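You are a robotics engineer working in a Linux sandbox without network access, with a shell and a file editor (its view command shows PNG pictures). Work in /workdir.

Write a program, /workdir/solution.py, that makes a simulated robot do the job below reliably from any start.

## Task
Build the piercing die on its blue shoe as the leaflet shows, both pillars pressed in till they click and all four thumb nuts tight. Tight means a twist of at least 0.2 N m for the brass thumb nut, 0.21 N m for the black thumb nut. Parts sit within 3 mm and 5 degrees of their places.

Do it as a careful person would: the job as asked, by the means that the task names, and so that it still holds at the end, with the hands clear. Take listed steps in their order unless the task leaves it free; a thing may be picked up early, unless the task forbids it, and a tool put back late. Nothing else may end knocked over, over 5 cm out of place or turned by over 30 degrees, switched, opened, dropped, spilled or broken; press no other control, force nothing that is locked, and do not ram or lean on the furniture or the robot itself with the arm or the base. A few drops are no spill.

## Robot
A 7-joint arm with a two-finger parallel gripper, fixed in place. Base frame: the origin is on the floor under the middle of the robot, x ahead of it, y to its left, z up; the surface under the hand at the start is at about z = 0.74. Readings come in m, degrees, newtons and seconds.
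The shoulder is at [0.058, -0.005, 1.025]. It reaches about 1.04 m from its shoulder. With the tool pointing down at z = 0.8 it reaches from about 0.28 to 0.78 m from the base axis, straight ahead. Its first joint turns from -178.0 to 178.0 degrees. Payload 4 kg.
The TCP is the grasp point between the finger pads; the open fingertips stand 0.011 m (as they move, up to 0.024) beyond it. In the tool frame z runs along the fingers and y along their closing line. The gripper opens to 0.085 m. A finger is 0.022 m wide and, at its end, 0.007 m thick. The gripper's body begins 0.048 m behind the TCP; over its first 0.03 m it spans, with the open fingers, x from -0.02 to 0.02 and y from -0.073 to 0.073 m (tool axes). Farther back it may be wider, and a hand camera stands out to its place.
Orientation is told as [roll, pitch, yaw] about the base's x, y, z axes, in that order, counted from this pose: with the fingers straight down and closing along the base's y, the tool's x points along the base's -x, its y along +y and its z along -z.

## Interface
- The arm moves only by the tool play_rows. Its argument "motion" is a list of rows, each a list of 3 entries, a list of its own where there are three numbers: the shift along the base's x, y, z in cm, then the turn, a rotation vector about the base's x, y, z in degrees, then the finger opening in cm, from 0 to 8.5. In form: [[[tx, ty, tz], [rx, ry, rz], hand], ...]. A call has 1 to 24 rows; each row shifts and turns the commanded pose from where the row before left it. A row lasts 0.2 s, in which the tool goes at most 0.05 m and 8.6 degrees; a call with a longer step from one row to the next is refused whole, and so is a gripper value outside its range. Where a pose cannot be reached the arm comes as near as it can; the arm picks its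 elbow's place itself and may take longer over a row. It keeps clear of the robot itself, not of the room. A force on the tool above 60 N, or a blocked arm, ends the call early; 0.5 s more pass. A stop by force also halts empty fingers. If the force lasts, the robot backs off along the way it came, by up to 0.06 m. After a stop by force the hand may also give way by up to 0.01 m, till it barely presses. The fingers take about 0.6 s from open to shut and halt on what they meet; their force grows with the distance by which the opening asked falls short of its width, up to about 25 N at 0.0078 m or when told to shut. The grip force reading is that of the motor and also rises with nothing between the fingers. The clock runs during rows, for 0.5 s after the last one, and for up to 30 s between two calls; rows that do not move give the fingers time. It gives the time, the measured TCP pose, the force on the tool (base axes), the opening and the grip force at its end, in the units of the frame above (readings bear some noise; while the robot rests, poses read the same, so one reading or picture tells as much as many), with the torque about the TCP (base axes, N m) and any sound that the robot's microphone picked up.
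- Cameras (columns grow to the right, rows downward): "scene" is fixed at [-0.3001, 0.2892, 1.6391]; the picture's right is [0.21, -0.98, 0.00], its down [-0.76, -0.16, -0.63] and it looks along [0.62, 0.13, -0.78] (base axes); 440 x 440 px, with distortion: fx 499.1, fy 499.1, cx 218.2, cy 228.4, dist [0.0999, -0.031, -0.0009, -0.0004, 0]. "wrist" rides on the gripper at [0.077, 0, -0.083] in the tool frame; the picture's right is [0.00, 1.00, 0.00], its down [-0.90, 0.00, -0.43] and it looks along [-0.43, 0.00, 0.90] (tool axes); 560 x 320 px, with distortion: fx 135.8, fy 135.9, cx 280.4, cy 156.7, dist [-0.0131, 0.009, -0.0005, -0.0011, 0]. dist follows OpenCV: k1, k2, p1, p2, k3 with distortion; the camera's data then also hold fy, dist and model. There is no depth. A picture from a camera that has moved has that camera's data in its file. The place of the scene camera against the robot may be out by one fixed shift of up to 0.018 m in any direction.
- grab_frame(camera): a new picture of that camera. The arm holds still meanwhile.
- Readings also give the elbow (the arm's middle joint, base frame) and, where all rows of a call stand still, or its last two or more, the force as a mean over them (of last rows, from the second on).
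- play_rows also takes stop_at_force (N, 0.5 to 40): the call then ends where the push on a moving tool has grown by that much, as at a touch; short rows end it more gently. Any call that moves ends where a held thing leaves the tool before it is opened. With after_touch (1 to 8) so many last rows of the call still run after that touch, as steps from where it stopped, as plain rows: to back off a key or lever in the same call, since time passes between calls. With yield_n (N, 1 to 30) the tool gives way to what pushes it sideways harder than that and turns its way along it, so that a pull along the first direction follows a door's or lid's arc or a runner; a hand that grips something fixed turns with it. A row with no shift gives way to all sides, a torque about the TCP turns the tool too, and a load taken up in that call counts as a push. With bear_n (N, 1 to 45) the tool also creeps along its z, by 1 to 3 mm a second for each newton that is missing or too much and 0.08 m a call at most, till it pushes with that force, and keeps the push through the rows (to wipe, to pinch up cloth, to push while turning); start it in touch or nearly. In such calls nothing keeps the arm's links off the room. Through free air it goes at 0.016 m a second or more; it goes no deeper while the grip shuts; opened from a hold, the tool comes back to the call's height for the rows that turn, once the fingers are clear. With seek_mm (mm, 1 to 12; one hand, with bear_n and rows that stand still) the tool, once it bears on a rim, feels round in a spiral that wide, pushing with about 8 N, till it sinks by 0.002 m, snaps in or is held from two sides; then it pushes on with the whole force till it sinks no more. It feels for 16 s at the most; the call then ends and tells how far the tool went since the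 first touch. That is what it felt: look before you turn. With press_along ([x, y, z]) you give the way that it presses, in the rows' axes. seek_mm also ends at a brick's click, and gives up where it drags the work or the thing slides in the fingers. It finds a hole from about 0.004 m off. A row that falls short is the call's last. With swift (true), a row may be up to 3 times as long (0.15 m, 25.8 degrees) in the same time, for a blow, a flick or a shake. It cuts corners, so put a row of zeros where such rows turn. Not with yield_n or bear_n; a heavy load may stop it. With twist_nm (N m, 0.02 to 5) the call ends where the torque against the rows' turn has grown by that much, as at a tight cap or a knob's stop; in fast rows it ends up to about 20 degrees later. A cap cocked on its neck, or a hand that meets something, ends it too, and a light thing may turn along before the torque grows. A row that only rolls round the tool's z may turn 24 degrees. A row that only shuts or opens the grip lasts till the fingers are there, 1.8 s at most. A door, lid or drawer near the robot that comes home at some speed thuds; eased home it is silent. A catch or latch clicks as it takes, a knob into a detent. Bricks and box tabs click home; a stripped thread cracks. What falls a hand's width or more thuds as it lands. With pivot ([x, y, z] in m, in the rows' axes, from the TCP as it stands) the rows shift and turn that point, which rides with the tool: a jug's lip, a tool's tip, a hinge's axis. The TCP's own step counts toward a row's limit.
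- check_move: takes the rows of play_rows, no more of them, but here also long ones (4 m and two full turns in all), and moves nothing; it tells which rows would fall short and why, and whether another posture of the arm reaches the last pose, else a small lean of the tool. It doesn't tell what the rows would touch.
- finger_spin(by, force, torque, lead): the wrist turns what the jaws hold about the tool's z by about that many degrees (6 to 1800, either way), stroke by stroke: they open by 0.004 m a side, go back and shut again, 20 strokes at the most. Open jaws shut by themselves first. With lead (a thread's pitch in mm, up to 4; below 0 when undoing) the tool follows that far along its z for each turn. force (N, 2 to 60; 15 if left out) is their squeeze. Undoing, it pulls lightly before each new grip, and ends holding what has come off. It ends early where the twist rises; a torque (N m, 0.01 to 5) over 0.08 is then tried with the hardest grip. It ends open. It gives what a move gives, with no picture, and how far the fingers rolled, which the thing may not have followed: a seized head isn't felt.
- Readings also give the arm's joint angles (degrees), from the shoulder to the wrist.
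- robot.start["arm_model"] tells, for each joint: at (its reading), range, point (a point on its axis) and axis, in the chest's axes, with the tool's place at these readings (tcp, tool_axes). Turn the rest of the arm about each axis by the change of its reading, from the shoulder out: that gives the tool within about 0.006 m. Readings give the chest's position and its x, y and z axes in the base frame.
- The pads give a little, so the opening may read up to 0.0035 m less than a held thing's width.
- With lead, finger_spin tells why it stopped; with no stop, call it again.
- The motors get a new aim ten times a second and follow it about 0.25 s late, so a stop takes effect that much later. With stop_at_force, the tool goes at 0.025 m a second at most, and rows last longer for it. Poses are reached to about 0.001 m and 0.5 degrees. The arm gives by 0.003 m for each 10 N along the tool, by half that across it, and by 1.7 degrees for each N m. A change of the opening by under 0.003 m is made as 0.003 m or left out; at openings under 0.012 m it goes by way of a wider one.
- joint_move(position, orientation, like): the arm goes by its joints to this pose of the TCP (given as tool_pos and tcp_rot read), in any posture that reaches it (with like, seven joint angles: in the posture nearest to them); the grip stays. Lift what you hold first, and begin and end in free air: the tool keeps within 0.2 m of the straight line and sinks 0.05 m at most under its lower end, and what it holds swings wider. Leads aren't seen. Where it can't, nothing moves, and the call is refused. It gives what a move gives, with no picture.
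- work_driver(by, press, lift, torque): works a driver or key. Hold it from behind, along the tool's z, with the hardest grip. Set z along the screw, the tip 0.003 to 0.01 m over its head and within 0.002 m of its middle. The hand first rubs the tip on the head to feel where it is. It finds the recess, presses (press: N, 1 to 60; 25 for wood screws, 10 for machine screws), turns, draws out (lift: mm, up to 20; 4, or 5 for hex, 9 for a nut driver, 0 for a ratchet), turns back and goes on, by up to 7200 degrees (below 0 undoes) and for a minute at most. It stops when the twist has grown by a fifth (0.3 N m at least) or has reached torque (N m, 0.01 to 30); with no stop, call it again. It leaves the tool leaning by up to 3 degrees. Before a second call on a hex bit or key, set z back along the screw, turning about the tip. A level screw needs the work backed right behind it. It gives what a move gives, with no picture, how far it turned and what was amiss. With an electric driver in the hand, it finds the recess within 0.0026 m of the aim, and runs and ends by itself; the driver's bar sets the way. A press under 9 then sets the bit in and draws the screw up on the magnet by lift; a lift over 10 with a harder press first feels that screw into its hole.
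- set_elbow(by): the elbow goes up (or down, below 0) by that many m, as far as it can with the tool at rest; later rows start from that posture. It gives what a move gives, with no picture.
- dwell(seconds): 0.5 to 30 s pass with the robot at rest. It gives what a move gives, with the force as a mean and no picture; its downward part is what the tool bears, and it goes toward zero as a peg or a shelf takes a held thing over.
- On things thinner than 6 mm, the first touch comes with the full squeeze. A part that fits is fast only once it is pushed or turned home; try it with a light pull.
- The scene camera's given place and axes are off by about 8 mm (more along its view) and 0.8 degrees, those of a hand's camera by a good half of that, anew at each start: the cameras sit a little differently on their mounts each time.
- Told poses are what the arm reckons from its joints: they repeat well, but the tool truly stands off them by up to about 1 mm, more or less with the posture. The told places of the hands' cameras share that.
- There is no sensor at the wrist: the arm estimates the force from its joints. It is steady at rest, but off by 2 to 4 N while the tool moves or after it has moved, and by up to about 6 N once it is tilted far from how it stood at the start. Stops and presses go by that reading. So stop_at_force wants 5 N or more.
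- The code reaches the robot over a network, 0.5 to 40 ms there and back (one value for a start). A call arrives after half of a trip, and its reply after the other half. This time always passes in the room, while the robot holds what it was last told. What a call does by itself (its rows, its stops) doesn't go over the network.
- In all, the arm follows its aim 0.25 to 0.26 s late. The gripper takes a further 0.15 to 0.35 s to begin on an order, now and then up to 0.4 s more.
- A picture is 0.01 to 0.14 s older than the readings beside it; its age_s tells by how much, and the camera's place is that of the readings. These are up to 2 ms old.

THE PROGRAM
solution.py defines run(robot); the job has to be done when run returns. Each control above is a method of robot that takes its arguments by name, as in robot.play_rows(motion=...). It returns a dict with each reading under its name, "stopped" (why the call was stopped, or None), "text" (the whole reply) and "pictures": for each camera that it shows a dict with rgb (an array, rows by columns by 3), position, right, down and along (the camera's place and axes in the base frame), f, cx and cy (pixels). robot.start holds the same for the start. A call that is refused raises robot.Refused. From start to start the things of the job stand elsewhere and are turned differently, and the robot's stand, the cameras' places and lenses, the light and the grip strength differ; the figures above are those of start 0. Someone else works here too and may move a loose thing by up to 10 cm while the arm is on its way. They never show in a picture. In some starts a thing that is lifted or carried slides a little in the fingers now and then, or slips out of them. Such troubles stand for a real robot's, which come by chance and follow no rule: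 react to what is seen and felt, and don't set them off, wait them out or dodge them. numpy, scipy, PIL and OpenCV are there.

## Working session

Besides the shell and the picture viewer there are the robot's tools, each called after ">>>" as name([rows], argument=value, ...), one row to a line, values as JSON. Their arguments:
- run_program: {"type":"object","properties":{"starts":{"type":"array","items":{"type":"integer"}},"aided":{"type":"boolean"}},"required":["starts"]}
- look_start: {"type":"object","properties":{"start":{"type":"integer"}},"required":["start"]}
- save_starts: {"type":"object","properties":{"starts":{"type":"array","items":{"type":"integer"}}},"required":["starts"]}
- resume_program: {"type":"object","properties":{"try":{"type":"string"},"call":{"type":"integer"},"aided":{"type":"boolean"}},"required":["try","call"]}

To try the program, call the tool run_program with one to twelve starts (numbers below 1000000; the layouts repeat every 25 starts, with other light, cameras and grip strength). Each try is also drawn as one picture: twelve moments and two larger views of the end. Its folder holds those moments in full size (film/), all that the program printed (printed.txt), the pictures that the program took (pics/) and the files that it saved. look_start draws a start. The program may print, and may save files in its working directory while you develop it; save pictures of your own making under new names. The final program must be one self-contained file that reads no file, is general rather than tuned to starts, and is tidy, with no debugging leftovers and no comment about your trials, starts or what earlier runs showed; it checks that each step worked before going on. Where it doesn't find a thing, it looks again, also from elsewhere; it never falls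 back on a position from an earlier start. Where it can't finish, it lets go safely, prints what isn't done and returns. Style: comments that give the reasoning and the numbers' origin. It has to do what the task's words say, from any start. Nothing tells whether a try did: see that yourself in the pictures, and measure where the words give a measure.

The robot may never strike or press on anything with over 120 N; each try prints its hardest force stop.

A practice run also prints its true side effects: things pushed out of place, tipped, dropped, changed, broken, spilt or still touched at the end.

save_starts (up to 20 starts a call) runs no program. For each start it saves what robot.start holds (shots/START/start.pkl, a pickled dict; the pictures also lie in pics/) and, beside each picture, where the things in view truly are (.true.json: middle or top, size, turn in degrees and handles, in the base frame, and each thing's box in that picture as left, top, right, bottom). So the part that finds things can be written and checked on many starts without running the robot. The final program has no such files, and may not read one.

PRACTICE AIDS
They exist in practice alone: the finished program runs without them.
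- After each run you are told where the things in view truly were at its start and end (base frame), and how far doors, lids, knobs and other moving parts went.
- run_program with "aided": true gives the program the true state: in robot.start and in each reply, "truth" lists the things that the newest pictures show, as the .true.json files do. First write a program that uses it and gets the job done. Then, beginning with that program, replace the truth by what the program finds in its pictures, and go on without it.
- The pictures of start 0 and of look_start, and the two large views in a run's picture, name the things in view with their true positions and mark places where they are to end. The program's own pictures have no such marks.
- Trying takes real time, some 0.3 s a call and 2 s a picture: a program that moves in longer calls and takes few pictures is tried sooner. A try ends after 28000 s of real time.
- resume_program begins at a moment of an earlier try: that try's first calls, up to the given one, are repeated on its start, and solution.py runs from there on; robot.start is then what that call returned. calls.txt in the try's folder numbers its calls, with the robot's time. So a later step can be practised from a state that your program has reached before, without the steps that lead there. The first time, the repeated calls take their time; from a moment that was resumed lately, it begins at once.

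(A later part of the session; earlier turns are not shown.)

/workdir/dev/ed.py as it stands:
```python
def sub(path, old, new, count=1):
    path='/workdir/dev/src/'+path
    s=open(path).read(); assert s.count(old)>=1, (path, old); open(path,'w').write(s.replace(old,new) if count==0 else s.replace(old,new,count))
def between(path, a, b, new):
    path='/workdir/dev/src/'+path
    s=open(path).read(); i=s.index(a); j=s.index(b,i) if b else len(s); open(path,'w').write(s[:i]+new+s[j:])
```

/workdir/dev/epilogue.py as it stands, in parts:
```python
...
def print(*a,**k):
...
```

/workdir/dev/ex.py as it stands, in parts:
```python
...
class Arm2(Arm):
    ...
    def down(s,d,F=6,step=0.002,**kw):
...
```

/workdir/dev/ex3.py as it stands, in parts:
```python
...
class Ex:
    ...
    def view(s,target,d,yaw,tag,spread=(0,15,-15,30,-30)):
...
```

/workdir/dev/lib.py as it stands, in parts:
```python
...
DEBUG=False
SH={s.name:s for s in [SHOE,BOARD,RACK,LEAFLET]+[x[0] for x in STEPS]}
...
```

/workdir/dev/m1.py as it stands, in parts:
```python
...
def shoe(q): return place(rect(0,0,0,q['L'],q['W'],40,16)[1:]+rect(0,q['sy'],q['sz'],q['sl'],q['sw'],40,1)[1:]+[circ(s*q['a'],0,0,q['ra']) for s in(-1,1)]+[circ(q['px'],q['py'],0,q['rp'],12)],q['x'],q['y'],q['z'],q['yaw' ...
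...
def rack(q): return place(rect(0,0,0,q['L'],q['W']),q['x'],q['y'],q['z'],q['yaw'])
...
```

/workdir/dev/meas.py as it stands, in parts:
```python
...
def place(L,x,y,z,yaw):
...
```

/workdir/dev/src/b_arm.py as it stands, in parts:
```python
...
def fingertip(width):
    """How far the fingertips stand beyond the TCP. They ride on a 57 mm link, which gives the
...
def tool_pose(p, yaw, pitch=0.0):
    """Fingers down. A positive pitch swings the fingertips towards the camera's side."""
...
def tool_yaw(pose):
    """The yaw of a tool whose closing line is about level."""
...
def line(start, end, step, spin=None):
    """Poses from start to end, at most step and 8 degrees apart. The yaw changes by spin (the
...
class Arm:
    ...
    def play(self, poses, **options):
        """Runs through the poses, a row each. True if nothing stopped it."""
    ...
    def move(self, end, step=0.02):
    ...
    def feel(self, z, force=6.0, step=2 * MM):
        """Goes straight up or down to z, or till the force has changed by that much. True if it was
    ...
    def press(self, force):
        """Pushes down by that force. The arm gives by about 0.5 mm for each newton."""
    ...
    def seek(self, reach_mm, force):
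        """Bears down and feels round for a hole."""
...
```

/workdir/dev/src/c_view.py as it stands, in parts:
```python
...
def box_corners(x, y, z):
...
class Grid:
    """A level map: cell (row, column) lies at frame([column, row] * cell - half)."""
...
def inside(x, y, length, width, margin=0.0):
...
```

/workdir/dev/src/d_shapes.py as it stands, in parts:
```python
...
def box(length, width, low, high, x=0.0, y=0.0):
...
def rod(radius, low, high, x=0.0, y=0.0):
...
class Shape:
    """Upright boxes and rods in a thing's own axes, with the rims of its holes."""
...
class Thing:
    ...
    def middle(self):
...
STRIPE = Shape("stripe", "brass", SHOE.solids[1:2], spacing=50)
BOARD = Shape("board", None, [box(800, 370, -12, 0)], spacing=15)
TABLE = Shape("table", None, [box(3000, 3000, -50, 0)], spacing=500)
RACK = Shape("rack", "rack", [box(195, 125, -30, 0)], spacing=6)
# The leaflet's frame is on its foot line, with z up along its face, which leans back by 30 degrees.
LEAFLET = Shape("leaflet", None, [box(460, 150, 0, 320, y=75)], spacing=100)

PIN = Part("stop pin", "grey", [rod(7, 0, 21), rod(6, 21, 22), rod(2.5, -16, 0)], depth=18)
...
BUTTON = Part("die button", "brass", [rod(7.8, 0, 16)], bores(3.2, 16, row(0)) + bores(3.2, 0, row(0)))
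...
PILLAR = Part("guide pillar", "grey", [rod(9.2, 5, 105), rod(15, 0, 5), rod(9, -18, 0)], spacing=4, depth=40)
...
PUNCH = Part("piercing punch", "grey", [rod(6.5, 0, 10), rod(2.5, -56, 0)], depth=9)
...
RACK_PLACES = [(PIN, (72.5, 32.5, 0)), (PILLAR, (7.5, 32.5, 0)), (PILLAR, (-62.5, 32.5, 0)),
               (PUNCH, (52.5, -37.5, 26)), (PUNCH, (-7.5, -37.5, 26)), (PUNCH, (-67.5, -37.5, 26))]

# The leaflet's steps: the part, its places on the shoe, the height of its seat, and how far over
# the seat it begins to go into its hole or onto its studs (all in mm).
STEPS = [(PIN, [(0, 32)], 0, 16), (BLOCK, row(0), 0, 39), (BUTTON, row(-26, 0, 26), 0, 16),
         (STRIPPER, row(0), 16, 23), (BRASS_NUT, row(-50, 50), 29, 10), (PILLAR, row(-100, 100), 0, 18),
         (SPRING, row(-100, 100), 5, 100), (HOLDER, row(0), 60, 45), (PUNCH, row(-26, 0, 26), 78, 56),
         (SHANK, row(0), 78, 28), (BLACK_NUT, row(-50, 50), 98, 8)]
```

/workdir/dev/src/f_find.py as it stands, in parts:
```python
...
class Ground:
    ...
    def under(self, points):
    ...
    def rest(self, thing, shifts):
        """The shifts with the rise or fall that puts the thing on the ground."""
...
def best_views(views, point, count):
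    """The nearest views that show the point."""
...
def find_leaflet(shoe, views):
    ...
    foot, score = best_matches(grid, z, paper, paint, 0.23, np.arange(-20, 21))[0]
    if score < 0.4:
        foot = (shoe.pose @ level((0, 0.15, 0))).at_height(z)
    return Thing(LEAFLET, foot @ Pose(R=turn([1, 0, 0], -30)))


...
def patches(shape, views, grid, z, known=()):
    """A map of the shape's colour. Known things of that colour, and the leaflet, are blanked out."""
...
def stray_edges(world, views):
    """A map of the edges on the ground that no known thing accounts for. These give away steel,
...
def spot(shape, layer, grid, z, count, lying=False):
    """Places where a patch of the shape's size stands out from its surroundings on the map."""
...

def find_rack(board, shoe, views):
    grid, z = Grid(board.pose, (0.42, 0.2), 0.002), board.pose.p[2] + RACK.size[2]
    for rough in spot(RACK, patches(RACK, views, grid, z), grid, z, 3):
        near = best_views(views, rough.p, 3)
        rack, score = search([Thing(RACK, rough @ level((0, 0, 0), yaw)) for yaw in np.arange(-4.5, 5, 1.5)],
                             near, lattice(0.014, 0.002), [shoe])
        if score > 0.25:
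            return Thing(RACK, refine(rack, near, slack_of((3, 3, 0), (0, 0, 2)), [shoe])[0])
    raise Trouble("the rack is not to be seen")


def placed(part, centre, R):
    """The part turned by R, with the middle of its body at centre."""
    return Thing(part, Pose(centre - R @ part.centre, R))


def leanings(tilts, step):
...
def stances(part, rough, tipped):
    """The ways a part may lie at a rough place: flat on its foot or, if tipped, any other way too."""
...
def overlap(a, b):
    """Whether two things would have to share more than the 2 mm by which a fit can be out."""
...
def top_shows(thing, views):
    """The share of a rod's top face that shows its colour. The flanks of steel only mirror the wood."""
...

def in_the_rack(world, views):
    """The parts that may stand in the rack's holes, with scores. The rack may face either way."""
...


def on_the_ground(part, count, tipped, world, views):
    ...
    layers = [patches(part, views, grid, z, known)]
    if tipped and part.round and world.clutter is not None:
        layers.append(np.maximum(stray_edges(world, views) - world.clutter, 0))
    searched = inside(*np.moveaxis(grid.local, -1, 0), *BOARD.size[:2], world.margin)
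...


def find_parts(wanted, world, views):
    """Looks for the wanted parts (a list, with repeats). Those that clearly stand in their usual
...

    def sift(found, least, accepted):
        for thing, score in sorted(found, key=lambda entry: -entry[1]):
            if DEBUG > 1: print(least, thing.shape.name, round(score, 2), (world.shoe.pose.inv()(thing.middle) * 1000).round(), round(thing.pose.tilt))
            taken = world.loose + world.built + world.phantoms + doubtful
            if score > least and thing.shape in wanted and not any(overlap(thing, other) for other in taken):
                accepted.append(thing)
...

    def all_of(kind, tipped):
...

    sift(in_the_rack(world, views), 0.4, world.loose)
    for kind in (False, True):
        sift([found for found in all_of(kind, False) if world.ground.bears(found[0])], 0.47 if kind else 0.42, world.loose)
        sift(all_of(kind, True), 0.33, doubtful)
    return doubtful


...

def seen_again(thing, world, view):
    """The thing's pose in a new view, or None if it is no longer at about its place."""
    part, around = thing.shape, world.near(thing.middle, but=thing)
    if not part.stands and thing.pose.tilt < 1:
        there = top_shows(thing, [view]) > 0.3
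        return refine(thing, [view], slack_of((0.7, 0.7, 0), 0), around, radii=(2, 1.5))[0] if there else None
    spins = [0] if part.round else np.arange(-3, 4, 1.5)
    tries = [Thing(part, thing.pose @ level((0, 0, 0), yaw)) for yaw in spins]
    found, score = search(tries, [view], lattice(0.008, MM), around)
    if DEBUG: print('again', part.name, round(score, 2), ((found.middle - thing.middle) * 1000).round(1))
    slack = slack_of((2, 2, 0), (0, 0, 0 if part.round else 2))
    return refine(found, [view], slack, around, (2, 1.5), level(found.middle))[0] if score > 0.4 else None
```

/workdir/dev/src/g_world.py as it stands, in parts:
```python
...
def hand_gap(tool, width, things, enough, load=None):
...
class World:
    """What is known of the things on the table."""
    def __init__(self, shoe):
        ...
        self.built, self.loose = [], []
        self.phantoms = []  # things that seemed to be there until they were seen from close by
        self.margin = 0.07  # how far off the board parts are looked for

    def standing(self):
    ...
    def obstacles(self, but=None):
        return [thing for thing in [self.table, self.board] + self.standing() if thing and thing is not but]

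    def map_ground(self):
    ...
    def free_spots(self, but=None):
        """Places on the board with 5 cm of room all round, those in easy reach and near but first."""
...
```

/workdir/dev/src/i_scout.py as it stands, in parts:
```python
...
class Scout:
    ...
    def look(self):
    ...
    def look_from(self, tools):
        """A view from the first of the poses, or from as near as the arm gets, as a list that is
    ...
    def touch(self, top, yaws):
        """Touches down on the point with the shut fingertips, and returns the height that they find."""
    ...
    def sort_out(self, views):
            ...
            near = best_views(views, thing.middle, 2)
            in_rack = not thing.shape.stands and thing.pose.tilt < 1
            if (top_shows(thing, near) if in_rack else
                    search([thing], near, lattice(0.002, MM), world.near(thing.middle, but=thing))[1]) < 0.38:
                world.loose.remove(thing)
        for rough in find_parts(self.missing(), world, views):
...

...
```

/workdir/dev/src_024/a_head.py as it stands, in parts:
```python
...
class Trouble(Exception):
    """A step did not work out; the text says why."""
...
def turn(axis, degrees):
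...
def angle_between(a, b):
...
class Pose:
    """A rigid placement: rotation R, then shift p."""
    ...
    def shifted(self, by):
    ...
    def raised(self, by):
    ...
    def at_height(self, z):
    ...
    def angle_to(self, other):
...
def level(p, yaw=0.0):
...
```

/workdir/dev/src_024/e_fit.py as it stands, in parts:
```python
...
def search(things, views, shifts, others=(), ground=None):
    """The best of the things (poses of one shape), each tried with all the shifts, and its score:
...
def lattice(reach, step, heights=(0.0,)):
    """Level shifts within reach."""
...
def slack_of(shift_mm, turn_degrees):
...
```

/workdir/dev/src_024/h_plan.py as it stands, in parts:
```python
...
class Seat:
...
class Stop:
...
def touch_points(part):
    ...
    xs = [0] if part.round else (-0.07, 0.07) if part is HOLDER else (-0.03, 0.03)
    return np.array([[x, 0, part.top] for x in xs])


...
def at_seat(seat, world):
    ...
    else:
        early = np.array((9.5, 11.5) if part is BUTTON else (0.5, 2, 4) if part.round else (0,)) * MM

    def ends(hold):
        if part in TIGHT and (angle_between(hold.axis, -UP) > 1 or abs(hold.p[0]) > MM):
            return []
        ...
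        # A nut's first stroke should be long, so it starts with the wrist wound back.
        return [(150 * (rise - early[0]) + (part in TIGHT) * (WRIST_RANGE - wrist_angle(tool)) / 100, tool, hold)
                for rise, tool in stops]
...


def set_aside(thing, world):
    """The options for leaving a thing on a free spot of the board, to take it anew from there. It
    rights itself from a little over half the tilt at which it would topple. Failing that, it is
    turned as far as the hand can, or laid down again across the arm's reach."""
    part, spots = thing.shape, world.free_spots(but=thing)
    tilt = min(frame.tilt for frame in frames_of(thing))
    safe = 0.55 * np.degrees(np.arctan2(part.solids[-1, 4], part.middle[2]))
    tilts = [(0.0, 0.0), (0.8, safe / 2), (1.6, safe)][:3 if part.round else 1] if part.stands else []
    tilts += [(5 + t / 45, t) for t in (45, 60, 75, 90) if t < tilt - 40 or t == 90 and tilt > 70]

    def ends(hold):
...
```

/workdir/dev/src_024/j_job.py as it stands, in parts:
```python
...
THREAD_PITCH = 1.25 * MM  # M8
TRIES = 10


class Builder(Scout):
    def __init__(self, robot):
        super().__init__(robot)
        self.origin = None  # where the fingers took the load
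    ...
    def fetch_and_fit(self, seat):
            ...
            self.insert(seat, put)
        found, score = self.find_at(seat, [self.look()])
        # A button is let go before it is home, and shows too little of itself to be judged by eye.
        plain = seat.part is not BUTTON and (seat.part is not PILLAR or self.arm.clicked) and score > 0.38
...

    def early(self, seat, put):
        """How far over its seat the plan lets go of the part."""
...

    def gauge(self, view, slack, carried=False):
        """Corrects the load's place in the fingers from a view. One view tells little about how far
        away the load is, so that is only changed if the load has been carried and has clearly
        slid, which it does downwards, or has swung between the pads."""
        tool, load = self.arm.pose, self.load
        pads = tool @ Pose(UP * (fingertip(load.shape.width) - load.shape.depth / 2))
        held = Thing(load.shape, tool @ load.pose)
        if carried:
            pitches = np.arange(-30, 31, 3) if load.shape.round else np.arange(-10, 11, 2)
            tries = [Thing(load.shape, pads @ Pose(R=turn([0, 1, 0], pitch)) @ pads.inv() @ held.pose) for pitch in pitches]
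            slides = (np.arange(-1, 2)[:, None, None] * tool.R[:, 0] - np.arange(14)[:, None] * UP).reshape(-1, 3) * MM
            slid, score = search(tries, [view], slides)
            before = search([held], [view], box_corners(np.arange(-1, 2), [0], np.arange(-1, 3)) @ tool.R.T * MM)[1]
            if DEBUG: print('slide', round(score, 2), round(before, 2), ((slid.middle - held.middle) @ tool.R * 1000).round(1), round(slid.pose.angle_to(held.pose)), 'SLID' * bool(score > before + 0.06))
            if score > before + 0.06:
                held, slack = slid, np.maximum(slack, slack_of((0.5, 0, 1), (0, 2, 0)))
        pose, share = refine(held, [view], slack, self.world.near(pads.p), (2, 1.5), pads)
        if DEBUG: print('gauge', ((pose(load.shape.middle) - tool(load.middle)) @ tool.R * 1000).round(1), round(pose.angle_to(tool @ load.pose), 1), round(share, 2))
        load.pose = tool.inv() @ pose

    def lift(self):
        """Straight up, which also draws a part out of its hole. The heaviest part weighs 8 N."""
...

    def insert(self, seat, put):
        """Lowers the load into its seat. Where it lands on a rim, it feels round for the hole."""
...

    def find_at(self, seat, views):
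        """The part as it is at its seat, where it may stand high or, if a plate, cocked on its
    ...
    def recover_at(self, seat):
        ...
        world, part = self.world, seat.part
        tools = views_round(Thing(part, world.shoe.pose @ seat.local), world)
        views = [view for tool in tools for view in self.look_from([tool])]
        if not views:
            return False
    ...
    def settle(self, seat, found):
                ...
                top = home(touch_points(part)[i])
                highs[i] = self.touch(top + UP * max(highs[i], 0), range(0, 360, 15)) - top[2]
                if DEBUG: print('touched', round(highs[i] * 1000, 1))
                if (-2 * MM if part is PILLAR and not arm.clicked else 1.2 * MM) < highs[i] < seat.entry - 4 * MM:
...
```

View /workdir/tmp/m.png

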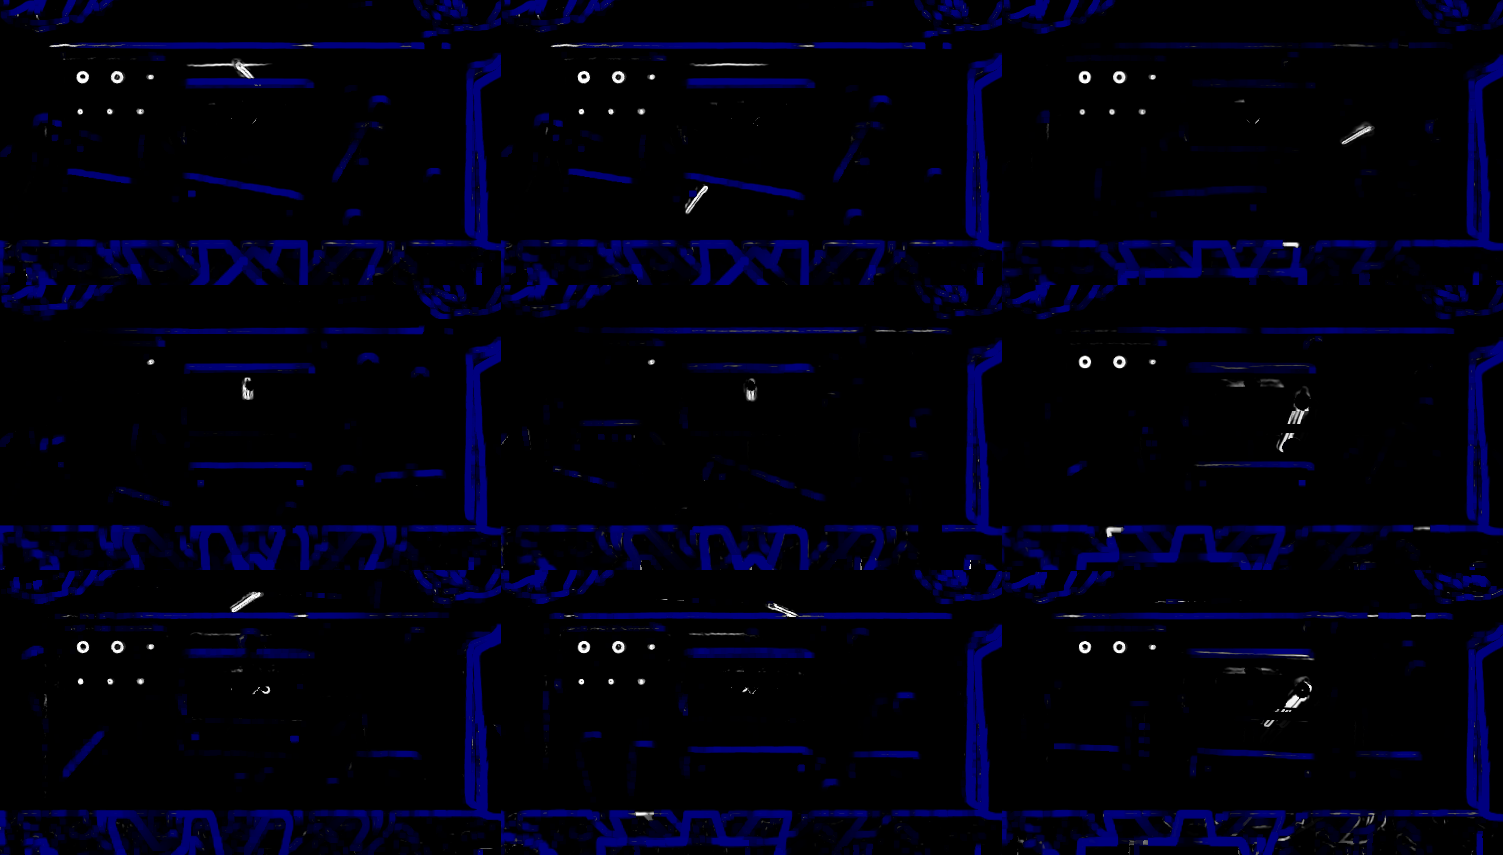

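```bash
cd /workdir/dev; python3 - <<'E'
from ed import *
# ---- rack with holes, oriented once
sub('d_shapes.py','''RACK = Shape("rack", "rack", [box(195, 125, -30, 0)], spacing=6)
''','')
sub('d_shapes.py','''# The leaflet's steps:''','''RACK = Shape("rack", "rack", [box(195, 125, -30, 0)],
             [rod(part.solids[-1, 4] / MM, 0, 0, x, y) for part, (x, y, _) in RACK_PLACES], spacing=6)

# The leaflet's steps:''')
between('f_find.py','def find_rack','def placed','''def find_rack(board, shoe, views):
    """The rack is of darker wood than the board. The parts in it tell which way round it stands."""
    grid, z = Grid(board.pose, (0.42, 0.2), 0.002), board.pose.p[2] + RACK.size[2]
    slab = Shape("slab", "rack", RACK.solids, spacing=6)
    for rough in spot(slab, patches(slab, views, grid, z), grid, z, 3):
        near = best_views(views, rough.p, 3)
        found, score = search([Thing(slab, rough @ level((0, 0, 0), yaw)) for yaw in np.arange(-4.5, 5, 1.5)],
                              near, lattice(0.014, 0.002), [shoe])
        if score > 0.25:
            pose, _ = refine(found, near, slack_of((3, 3, 0), (0, 0, 2)), [shoe])
            return max((Thing(RACK, pose @ level((0, 0, 0), yaw)) for yaw in (0, 180)),
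                       key=lambda rack: sum(score for _, score in in_the_rack(rack, views)))
    raise Trouble("the rack is not to be seen")


''')
between('f_find.py','def in_the_rack','def find_parts','''def in_the_rack(rack, views):
    """The parts that may stand in the rack's holes, with scores."""
    things = [Thing(part, rack.pose @ level(np.array(place) * MM)) for part, place in RACK_PLACES]
    return [(thing, top_shows(thing, best_views(views, thing.middle, 2))) for thing in things]


def on_the_ground(part, count, tipped, world, views):
    """Things that may be this part, with scores."""
    known, grid = world.standing() + world.phantoms + [Thing(STRIPE, world.shoe.pose)], world.grid
    z = world.board.pose.p[2] + (0.2 * part.width if tipped else 0.8 * part.top)
    layers = [patches(part, views, grid, z, known)] if part.stands else []
    if tipped and part.round:
        layers.append(np.maximum(stray_edges(world, views) - world.clutter, 0) * world.surveyed)
    searched = inside(*np.moveaxis(grid.local, -1, 0), *BOARD.size[:2], world.margin)
    for layer in layers:
        for rough in spot(part, layer * searched, grid, z, count + 2, tipped and part.long):
            near = best_views(views, rough.p, 2 if tipped else 3)
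            shifts = lattice(0.016 if part.long else 0.008 if part.round else 0.012, MM if part.round and not tipped else 2 * MM)
            yield search(stances(part, rough, tipped), near, shifts, world.near(rough.p), world.ground)


def least_score(part):
    """What a close look at a part that is there gives at least. The steel shafts get nothing for colour."""
    return 0.4 if part.stands else 0.28


''')
sub('f_find.py','''    if tipped and part.round:
        layers.append(np.maximum(stray_edges(world, views) - world.clutter, 0) * world.surveyed)''','''    if tipped and part.round and world.clutter is not None:
        layers.append(np.maximum(stray_edges(world, views) - world.clutter, 0))''')
sub('f_find.py','sift(in_the_rack(world, views)','sift(in_the_rack(world.rack, views)')
sub('f_find.py','''            if score > least and thing.shape in wanted''','''            if score > least_score(thing.shape) + margin and thing.shape in wanted''')
sub('f_find.py','def sift(found, least, accepted):','def sift(found, margin, accepted):')
sub('f_find.py','print(least, thing','print(margin, thing')
sub('f_find.py','views), 0.4, world.loose)','views), 0.12, world.loose)')
sub('f_find.py','0.47 if kind else 0.42, world.loose)','0.07 if kind else 0.02, world.loose)')
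sub('f_find.py','sift(all_of(kind, True), 0.33, doubtful)','sift(all_of(kind, True), -0.07, doubtful)')
between('f_find.py','def seen_again',None,'''def seen_again(thing, world, view):
    """The thing's pose in a new view, or None if it is no longer at about its place."""
    part, around = thing.shape, world.near(thing.middle, but=thing)
    if not part.stands and thing.pose.tilt < 1:
        there = top_shows(thing, [view]) > 0.3
        return refine(thing, [view], slack_of((0.7, 0.7, 0), 0), around, radii=(2, 1.5))[0] if there else None
    spins = [0] if part.round else np.arange(-3, 4, 1.5)
    tries = [Thing(part, thing.pose @ level((0, 0, 0), yaw)) for yaw in spins]
    found, score = search(tries, [view], lattice(0.008, MM), around)
    if DEBUG: print('again', part.name, round(score, 2), ((found.middle - thing.middle) * 1000).round(1))
    if score < 0.4:
        # A tipped thing may show little from here; the three views that it was found in then count.
        return thing.pose if thing.pose.tilt > 1 and score > least_score(part) - 0.1 else None
    return refine(found, [view], slack_of((2, 2, 0), (0, 0, 0 if part.round else 2)), around, (2, 1.5), level(found.middle))[0]
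''')
sub('i_scout.py','        if score < 0.4:\n            world.phantoms','        if score < least_score(rough.shape):\n            world.phantoms')
sub('i_scout.py','''            in_rack = not thing.shape.stands and thing.pose.tilt < 1
            if (top_shows(thing, near) if in_rack else
                    search([thing], near, lattice(0.002, MM), world.near(thing.middle, but=thing))[1]) < 0.38:
                world.loose.remove(thing)''','''            in_rack = not thing.shape.stands and thing.pose.tilt < 1
            if (top_shows(thing, near) if in_rack else
                    search([thing], near, lattice(0.002, MM), world.near(thing.middle, but=thing))[1]) < 0.38:
                world.loose.remove(thing)''')
# ---- obstacle at the seat
sub('g_world.py','''        self.phantoms = []''','''        self.maybe = []  # what may stand at a seat, till that is known
        self.phantoms = []''')
sub('g_world.py','''[self.table, self.board] + self.standing() if thing and thing is not but]
''','''[self.table, self.board] + self.standing() + self.maybe if thing and thing is not but]

    @contextlib.contextmanager
    def minding(self, thing):
        """Keeps the hand off a thing that may be there."""
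        self.maybe.append(thing)
        try:
            yield
        finally:
            self.maybe.remove(thing)
''')
# ---- plans
sub('h_plan.py','''    return np.array([[x, 0, part.top] for x in xs])''','''    return np.array([[x, 0, part.high[2] if part.round else part.top] for x in xs])''')
sub('h_plan.py','''        early = np.array((9.5, 11.5) if part is BUTTON else (0.5, 2, 4) if part.round else (0,)) * MM
''','''        rises = (9.5, 11.5) if part is BUTTON else (0.5, 2, 4, 8, 16, 32) if part.round else (0,)
        early = [rise * MM for rise in rises if part is BUTTON or rise * MM < 0.6 * seat.entry]
''')
sub('h_plan.py','''[(150 * (rise - early[0]) +''','''[(np.sqrt(100 * (rise - early[0])) +''')
between('h_plan.py','    rights itself from a little','    def ends(hold):\n        options','''    rights itself from a little over half the tilt at which it would topple. Failing that, it is
    laid down across the arm's reach, where the hand can lean either way."""
    part, spots = thing.shape, world.free_spots(but=thing)
    safe = 0.55 * np.degrees(np.arctan2(part.solids[-1, 4], part.middle[2]))
    tilts = [(0.0, 0.0), (0.8, safe / 2), (1.6, safe)][:3 if part.round else 1] if part.stands else []
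    tilts += [(6.0 * part.stands, 90)] * part.round

''')
# ---- job
sub('j_job.py','TRIES = 10\n','''TRIES = 10
# Where a round part is set down in turn till it finds its hole, along the pads and across them.
# The chamfers catch it from about 1 mm off, and shutting has centred it across the pads.
PECKS = np.array([(0, 0), (1.3, 0), (-1.3, 0), (0.6, 1.1), (-0.6, -1.1), (0.6, -1.1), (-0.6, 1.1), (2.6, 0), (-2.6, 0),
                  (2, 1.1), (-2, -1.1), (2, -1.1), (-2, 1.1), (3.9, 0), (-3.9, 0), (5.2, 0), (-5.2, 0)]) * MM
''')
between('j_job.py','        found, score = self.find_at(seat, [self.look()])\n        # A button','    def early','''        if abs(self.settle(seat, self.find_at(seat, [self.look()])[0])) > 2 * MM:
            raise Trouble("it is not home")
        return True

''')
between('j_job.py','    def gauge(','    def lift','''    def gauge(self, view, slack, carried=False):
        """Corrects the load's place in the fingers from a view. One view tells little about how far
        away the load is, so that is only changed if it has been carried and has clearly slid down."""
        tool, load = self.arm.pose, self.load
        pads = tool @ Pose(UP * (fingertip(load.shape.width) - load.shape.depth / 2))
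        held = Thing(load.shape, tool @ load.pose)
        if carried:
            tries = [Thing(load.shape, pads @ Pose(R=turn([0, 1, 0], pitch)) @ pads.inv() @ held.pose) for pitch in (-4, 0, 4)]
            slides = (np.arange(-1, 2)[:, None, None] * tool.R[:, 0] - np.arange(2, 14)[:, None] * UP).reshape(-1, 3) * MM
            slid, score = search(tries, [view], slides)
            before = search([held], [view], box_corners(np.arange(-1, 2), [0], np.arange(-1, 3)) @ tool.R.T * MM)[1]
            if DEBUG: print('slide', round(score, 2), round(before, 2), ((slid.middle - held.middle) @ tool.R * 1000).round(1), round(slid.pose.angle_to(held.pose)), 'SLID' * bool(score > before + 0.08))
            if score > before + 0.08:
                held, slack = slid, np.maximum(slack, slack_of((0.5, 0, 1), (0, 1, 0)))
        pose, share = refine(held, [view], slack, self.world.near(pads.p), (2, 1.5), pads)
        if DEBUG: print('gauge', ((pose(load.shape.middle) - tool(load.middle)) @ tool.R * 1000).round(1), round(pose.angle_to(tool @ load.pose), 1), round(share, 2))
        load.pose = tool.inv() @ pose

''')
between('j_job.py','    def insert(','    def find_at','''    def enter(self, seat, tool):
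        """Starts the load in its hole or on its studs; tool is the pose that would seat it. A plate
        feels round for them. That would swing a round part between the pads, so this is lifted
        and set down again instead. True if it has gone in."""
        arm, mouth = self.arm, tool.p[2] + seat.entry
        axes = turn(UP, tool_yaw(tool))[:, :2]
        for peck in PECKS if seat.part.round else PECKS[:1]:
            arm.move(tool.at_height(arm.aim.p[2]).shifted(axes @ peck))
            arm.feel(mouth - 4.5 * MM)
            above = arm.pose.p[2] - mouth
            if DEBUG: print('peck', (peck * 1000).round(1), round(above * 1000, 1))
            if not self.holding():
                raise Trouble("it slipped out of the fingers")
            if above > 2.5 * MM:
                # It touches early, so it hangs that much lower than was thought.
                self.load.pose = self.load.pose.shifted(-above * tool.R[2])
                return False
            for reach in () if seat.part.round else (2, 4):
                if arm.pose.p[2] > mouth - 3 * MM:
                    arm.seek(reach, 11)
                    if DEBUG: print('seek', round((arm.pose.p[2] - tool.p[2]) * 1000, 1), ((arm.pose.p - tool.p) * 1000).round(1)[:2], arm.stopped)
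            if arm.pose.p[2] < mouth - 3 * MM:
                return True
            arm.play(line(arm.aim, arm.aim.at_height(mouth + 3 * MM), 5 * MM))
        return False

    def insert(self, seat, put):
        """Lowers the load into its seat. A round part that is well in is let go wherever it stops,
        as it may have slid in the fingers, and goes home more easily by itself."""
        arm, part, early = self.arm, seat.part, self.early(seat, put)
        for _ in range(4):
            tool = self.aim_at(seat)
            # A part that is let go early stops there; the others go down till they bear.
            end, near = tool.p[2] + (early if early > MM else -3 * MM), tool.p[2] + early + 3.5 * MM
            arm.clicked = False
            if self.enter(seat, tool):
                arm.feel(end, 7, 3 * MM)
                if DEBUG: print('down', round((arm.pose.p[2] - tool.p[2]) * 1000, 1), ((arm.pose.p - tool.p) * 1000).round(1)[:2], np.round(arm.reply['wrist_force']))
                if arm.pose.p[2] > near and part is not PILLAR:
                    arm.seek(2, 11)
                    arm.feel(end, 10)
                    if DEBUG: print('seek', round((arm.pose.p[2] - tool.p[2]) * 1000, 1), ((arm.pose.p - tool.p) * 1000).round(1)[:2], arm.stopped)
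                if part.round or arm.pose.p[2] <= near:
                    break
            if arm.feel(max(arm.pose.p[2] + 8 * MM, tool.p[2] + seat.entry + 0.012), 20, 5 * MM):
                raise Trouble("it has jammed")
        else:
            raise Trouble("it does not go in")
        if part is PILLAR and not arm.clicked:
            arm.press(28)  # such a fit takes up to 24 N
            if DEBUG: print('press', round((arm.pose.p[2] - tool.p[2]) * 1000, 1), arm.clicked, np.round(arm.reply['wrist_force']))
        self.release(put.opening)

''')
sub('j_job.py','''        tools = views_round(Thing(part, world.shoe.pose @ seat.local), world)
        views = [view for tool in tools for view in self.look_from([tool])]
''','''        with world.minding(Thing(part, world.shoe.pose @ seat.local.raised(min(seat.entry, 0.02)))):
            tools = views_round(Thing(part, world.shoe.pose @ seat.local), world)
            views = [view for tool in tools for view in self.look_from([tool])]
''')
sub('j_job.py','''                highs[i] = self.touch(top + UP * max(highs[i], 0), range(0, 360, 15)) - top[2]
''','''                with self.world.minding(Thing(part, home.raised(max(highs[i], 0)))):
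                    highs[i] = self.touch(top + UP * max(highs[i], 0), range(0, 360, 15)) - top[2]
''')
E
cat > t21.py <<'E'
"""planner coverage for lying shaft parts"""
from lib import *
rng=np.random.default_rng(1)
import re,collections
for r in sys.argv[1].split(','):
  for K,part in ((0,PIN),(8,PILLAR),(14,PUNCH)):
    W=pickle.load(open(f'/workdir/runs/{r}/w/{K}.pkl','rb'))['world']; f=[Thing(SH[x[0]],Pose(x[1],x[2])) for x in W['fixed']]
    th=lambda x:Thing(SH[x[0]],Pose(x[1],x[2]))
    w=World(f[0]); w.board,w.rack,w.leaflet=f[1:]; w.built=[th(x) for x in W['built']]; w.loose=[th(x) for x in W['loose']]; w.map_ground()
    w.loose.remove([t for t in w.loose if t.shape is part][0])
    seat=[Seat(p,pl,h,e) for p,pls,h,e in STEPS for pl in pls][K]; out=[]; t0=time.time()
    while len(out)<int(sys.argv[2]):
        c=w.rack.pose((rng.normal(0.03,.1),rng.normal(0,.09),0))
        t=placed(part,c,turn(UP,rng.uniform(0,360))@turn([0,1,0],{PIN:90,PILLAR:93.3,PUNCH:86}[part])); t.pose=t.pose.shifted(w.ground.rest(t,NO_SHIFT)[0])
        if any(overlap(t,o) for o in w.standing()) or np.ptp(w.ground.under(t.pose(part.corners)))>0.002: continue
        w.loose.append(t)
        p=plan_carry(t,w,at_seat(seat,w),seat.entry+.015)
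        if p: out.append(f'{angle_between(p[0].tool.axis,-UP):.0f}/{angle_between(p[1].tool.axis,-UP):.0f}')
        else:
            p=plan_carry(t,w,set_aside(t,w),.04)
            if not p: out.append('NONE%s'%(w.shoe.pose.inv()(t.middle)*1000).round().astype(int))
            else:
                t.pose=p[1].tool@p[1].hold.inv(); q=plan_carry(t,w,at_seat(seat,w),seat.entry+.015); out.append('aside'+('+' if q else 'X'))
        w.loose.remove(t)
    print(r,part.name,round((time.time()-t0)/len(out),1),'s',*out,flush=True)
E
timeout 550 python3 t21.py 024_start0 8 & timeout 550 python3 t21.py 024_start6 8; wait
```

```text
024_start0 stop pin 2.8 s NONE[-213   50   15] NONE[-316   33   15] NONE[-320   24   15] NONE[-270  164  -27] asideX NONE[-255  238  -27] NONE[-281  231  -27] NONE[-226   58   15]
024_start6 stop pin 4.3 s asideX NONE[-316   33   15] NONE[-321   25   15] NONE[-270  164  -27] asideX NONE[-285   67   15] NONE[-280  232  -27] NONE[-226   58   15]
024_start0 guide pillar 2.5 s 33/60 aside+ aside+ aside+ aside+ aside+ aside+ 33/60
024_start6 guide pillar 3.0 s 53/40 NONE[-151   46   -9] 53/40 53/40 aside+ 53/40 aside+ 53/40
024_start0 piercing punch 3.1 s 56/30 aside+ 46/40 asideX NONE[-336  306  -29] 56/30 NONE[-369  215  -29] aside+
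024_start6 piercing punch 3.3 s 56/30 aside+ aside+ 56/30 26/60 aside+ 36/50 aside+
```

```bash
cd /workdir/dev; python3 - <<'E'
from lib import *
from ed import *
# what lean does the hand allow over flat ground, for a pinch h above it?
g=[Thing(TABLE,Pose())]
for h in (6.5,7,9.5,12):
  for w in (0.021,):
    out=[]
    for back,aside in ((6,0),(3,0),(3,4),(3,7),(5,7),(4,8)):
        ok=[a for a in range(-90,91,1) if max(hand_gap(tool_pose((0,0,h*MM),0,a)@Pose((s*aside*MM,0,back*MM-fingertip(.014))),w,g,MM) for s in(1,-1))>=0]
        out.append((back,aside,min(ok,default=None),max(ok,default=None)))
    print(h,out)
for h in (20,30,40,60):
    ok=[a for a in range(-90,91,1) if hand_gap(tool_pose((0,0,h*MM),0,a)@Pose((0,0,3*MM-fingertip(.014))),.021,g,MM)>=0]; print(h,min(ok),max(ok))
E
```

```text
6.5 [(6, 0, None, None), (3, 0, -14, 14), (3, 4, -25, 25), (3, 7, -45, 61), (5, 7, -12, 12), (4, 8, -45, 62)]
7 [(6, 0, -1, 1), (3, 0, -17, 17), (3, 4, -31, 31), (3, 7, -45, 62), (5, 7, -24, 61), (4, 8, -45, 62)]
9.5 [(6, 0, -15, 15), (3, 0, -34, 34), (3, 4, -45, 62), (3, 7, -46, 63), (5, 7, -46, 62), (4, 8, -46, 63)]
12 [(6, 0, -34, 34), (3, 0, -45, 61), (3, 4, -46, 63), (3, 7, -47, 64), (5, 7, -47, 64), (4, 8, -47, 64)]
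20 -48 65
30 -53 70
40 -57 75
60 -65 86
```

```bash
cd /workdir/dev; python3 - <<'E'
from ed import *
between('h_plan.py','        half = part.depth / 2\n','        for (cost, down, back), aside, lean','''        half = part.depth / 2
        pinches = [(0.0, half, half)]
        if part is PILLAR:
            pinches.append((0.6, 0.058, 5 * MM))  # at its centre of gravity
        else:
            pinches += [(cost, half, back) for cost, back in ((0.6, 6 * MM), (1.0, 3.5 * MM)) if back < half - 0.4 * MM]
''')
E
timeout 550 python3 t21.py 024_start0 8 & timeout 550 python3 t21.py 024_start6 8; wait
```

```text
024_start0 stop pin 3.6 s NONE[-213   50   15] NONE[-316   33   15] NONE[-320   24   15] NONE[-270  164  -27] 40/50 aside+ NONE[-281  231  -27] 60/30
024_start6 stop pin 4.8 s aside+ NONE[-316   33   15] NONE[-321   25   15] NONE[-270  164  -27] 60/30 NONE[-285   67   15] NONE[-280  232  -27] 50/40
024_start0 guide pillar 1.7 s 33/60 aside+ aside+ aside+ aside+ aside+ aside+ 43/50
024_start6 guide pillar 2.1 s 33/60 NONE[-151   46   -9] 43/50 43/50 aside+ 43/50 aside+ 43/50
024_start0 piercing punch 2.9 s 56/30 aside+ 26/60 asideX NONE[-336  306  -29] 56/30 NONE[-369  215  -29] aside+
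024_start6 piercing punch 3.1 s 56/30 aside+ aside+ 56/30 26/60 aside+ 26/60 aside+
```

```bash
cd /workdir; wc -l dev/src/*; ls dev; ls | head -60
```

```text
   104 dev/src/a_head.py
   194 dev/src/b_arm.py
   201 dev/src/c_view.py
   211 dev/src/d_shapes.py
   163 dev/src/e_fit.py
   287 dev/src/f_find.py
   118 dev/src/g_world.py
   225 dev/src/h_plan.py
   176 dev/src/i_scout.py
   393 dev/src/j_job.py
  2072 total
__pycache__
build.py
cal10.pkl
ed.py
epilogue.py
ex.py
ex2.py
ex3.py
geo.py
lib.py
m1.py
meas.py
src
src_019
src_020
src_024
t1.py
t10.py
t11.py
t12.py
t13.py
t14.py
t15.py
t16.py
t17.py
t18.py
t19.py
t2.py
t20.py
t21.py
t3.py
t4.py
t5.py
t6.py
t7.py
t8.py
t9.py
tri.sh
v.py
dev
pics
runs
shots
solution.py
start0
tmp
```

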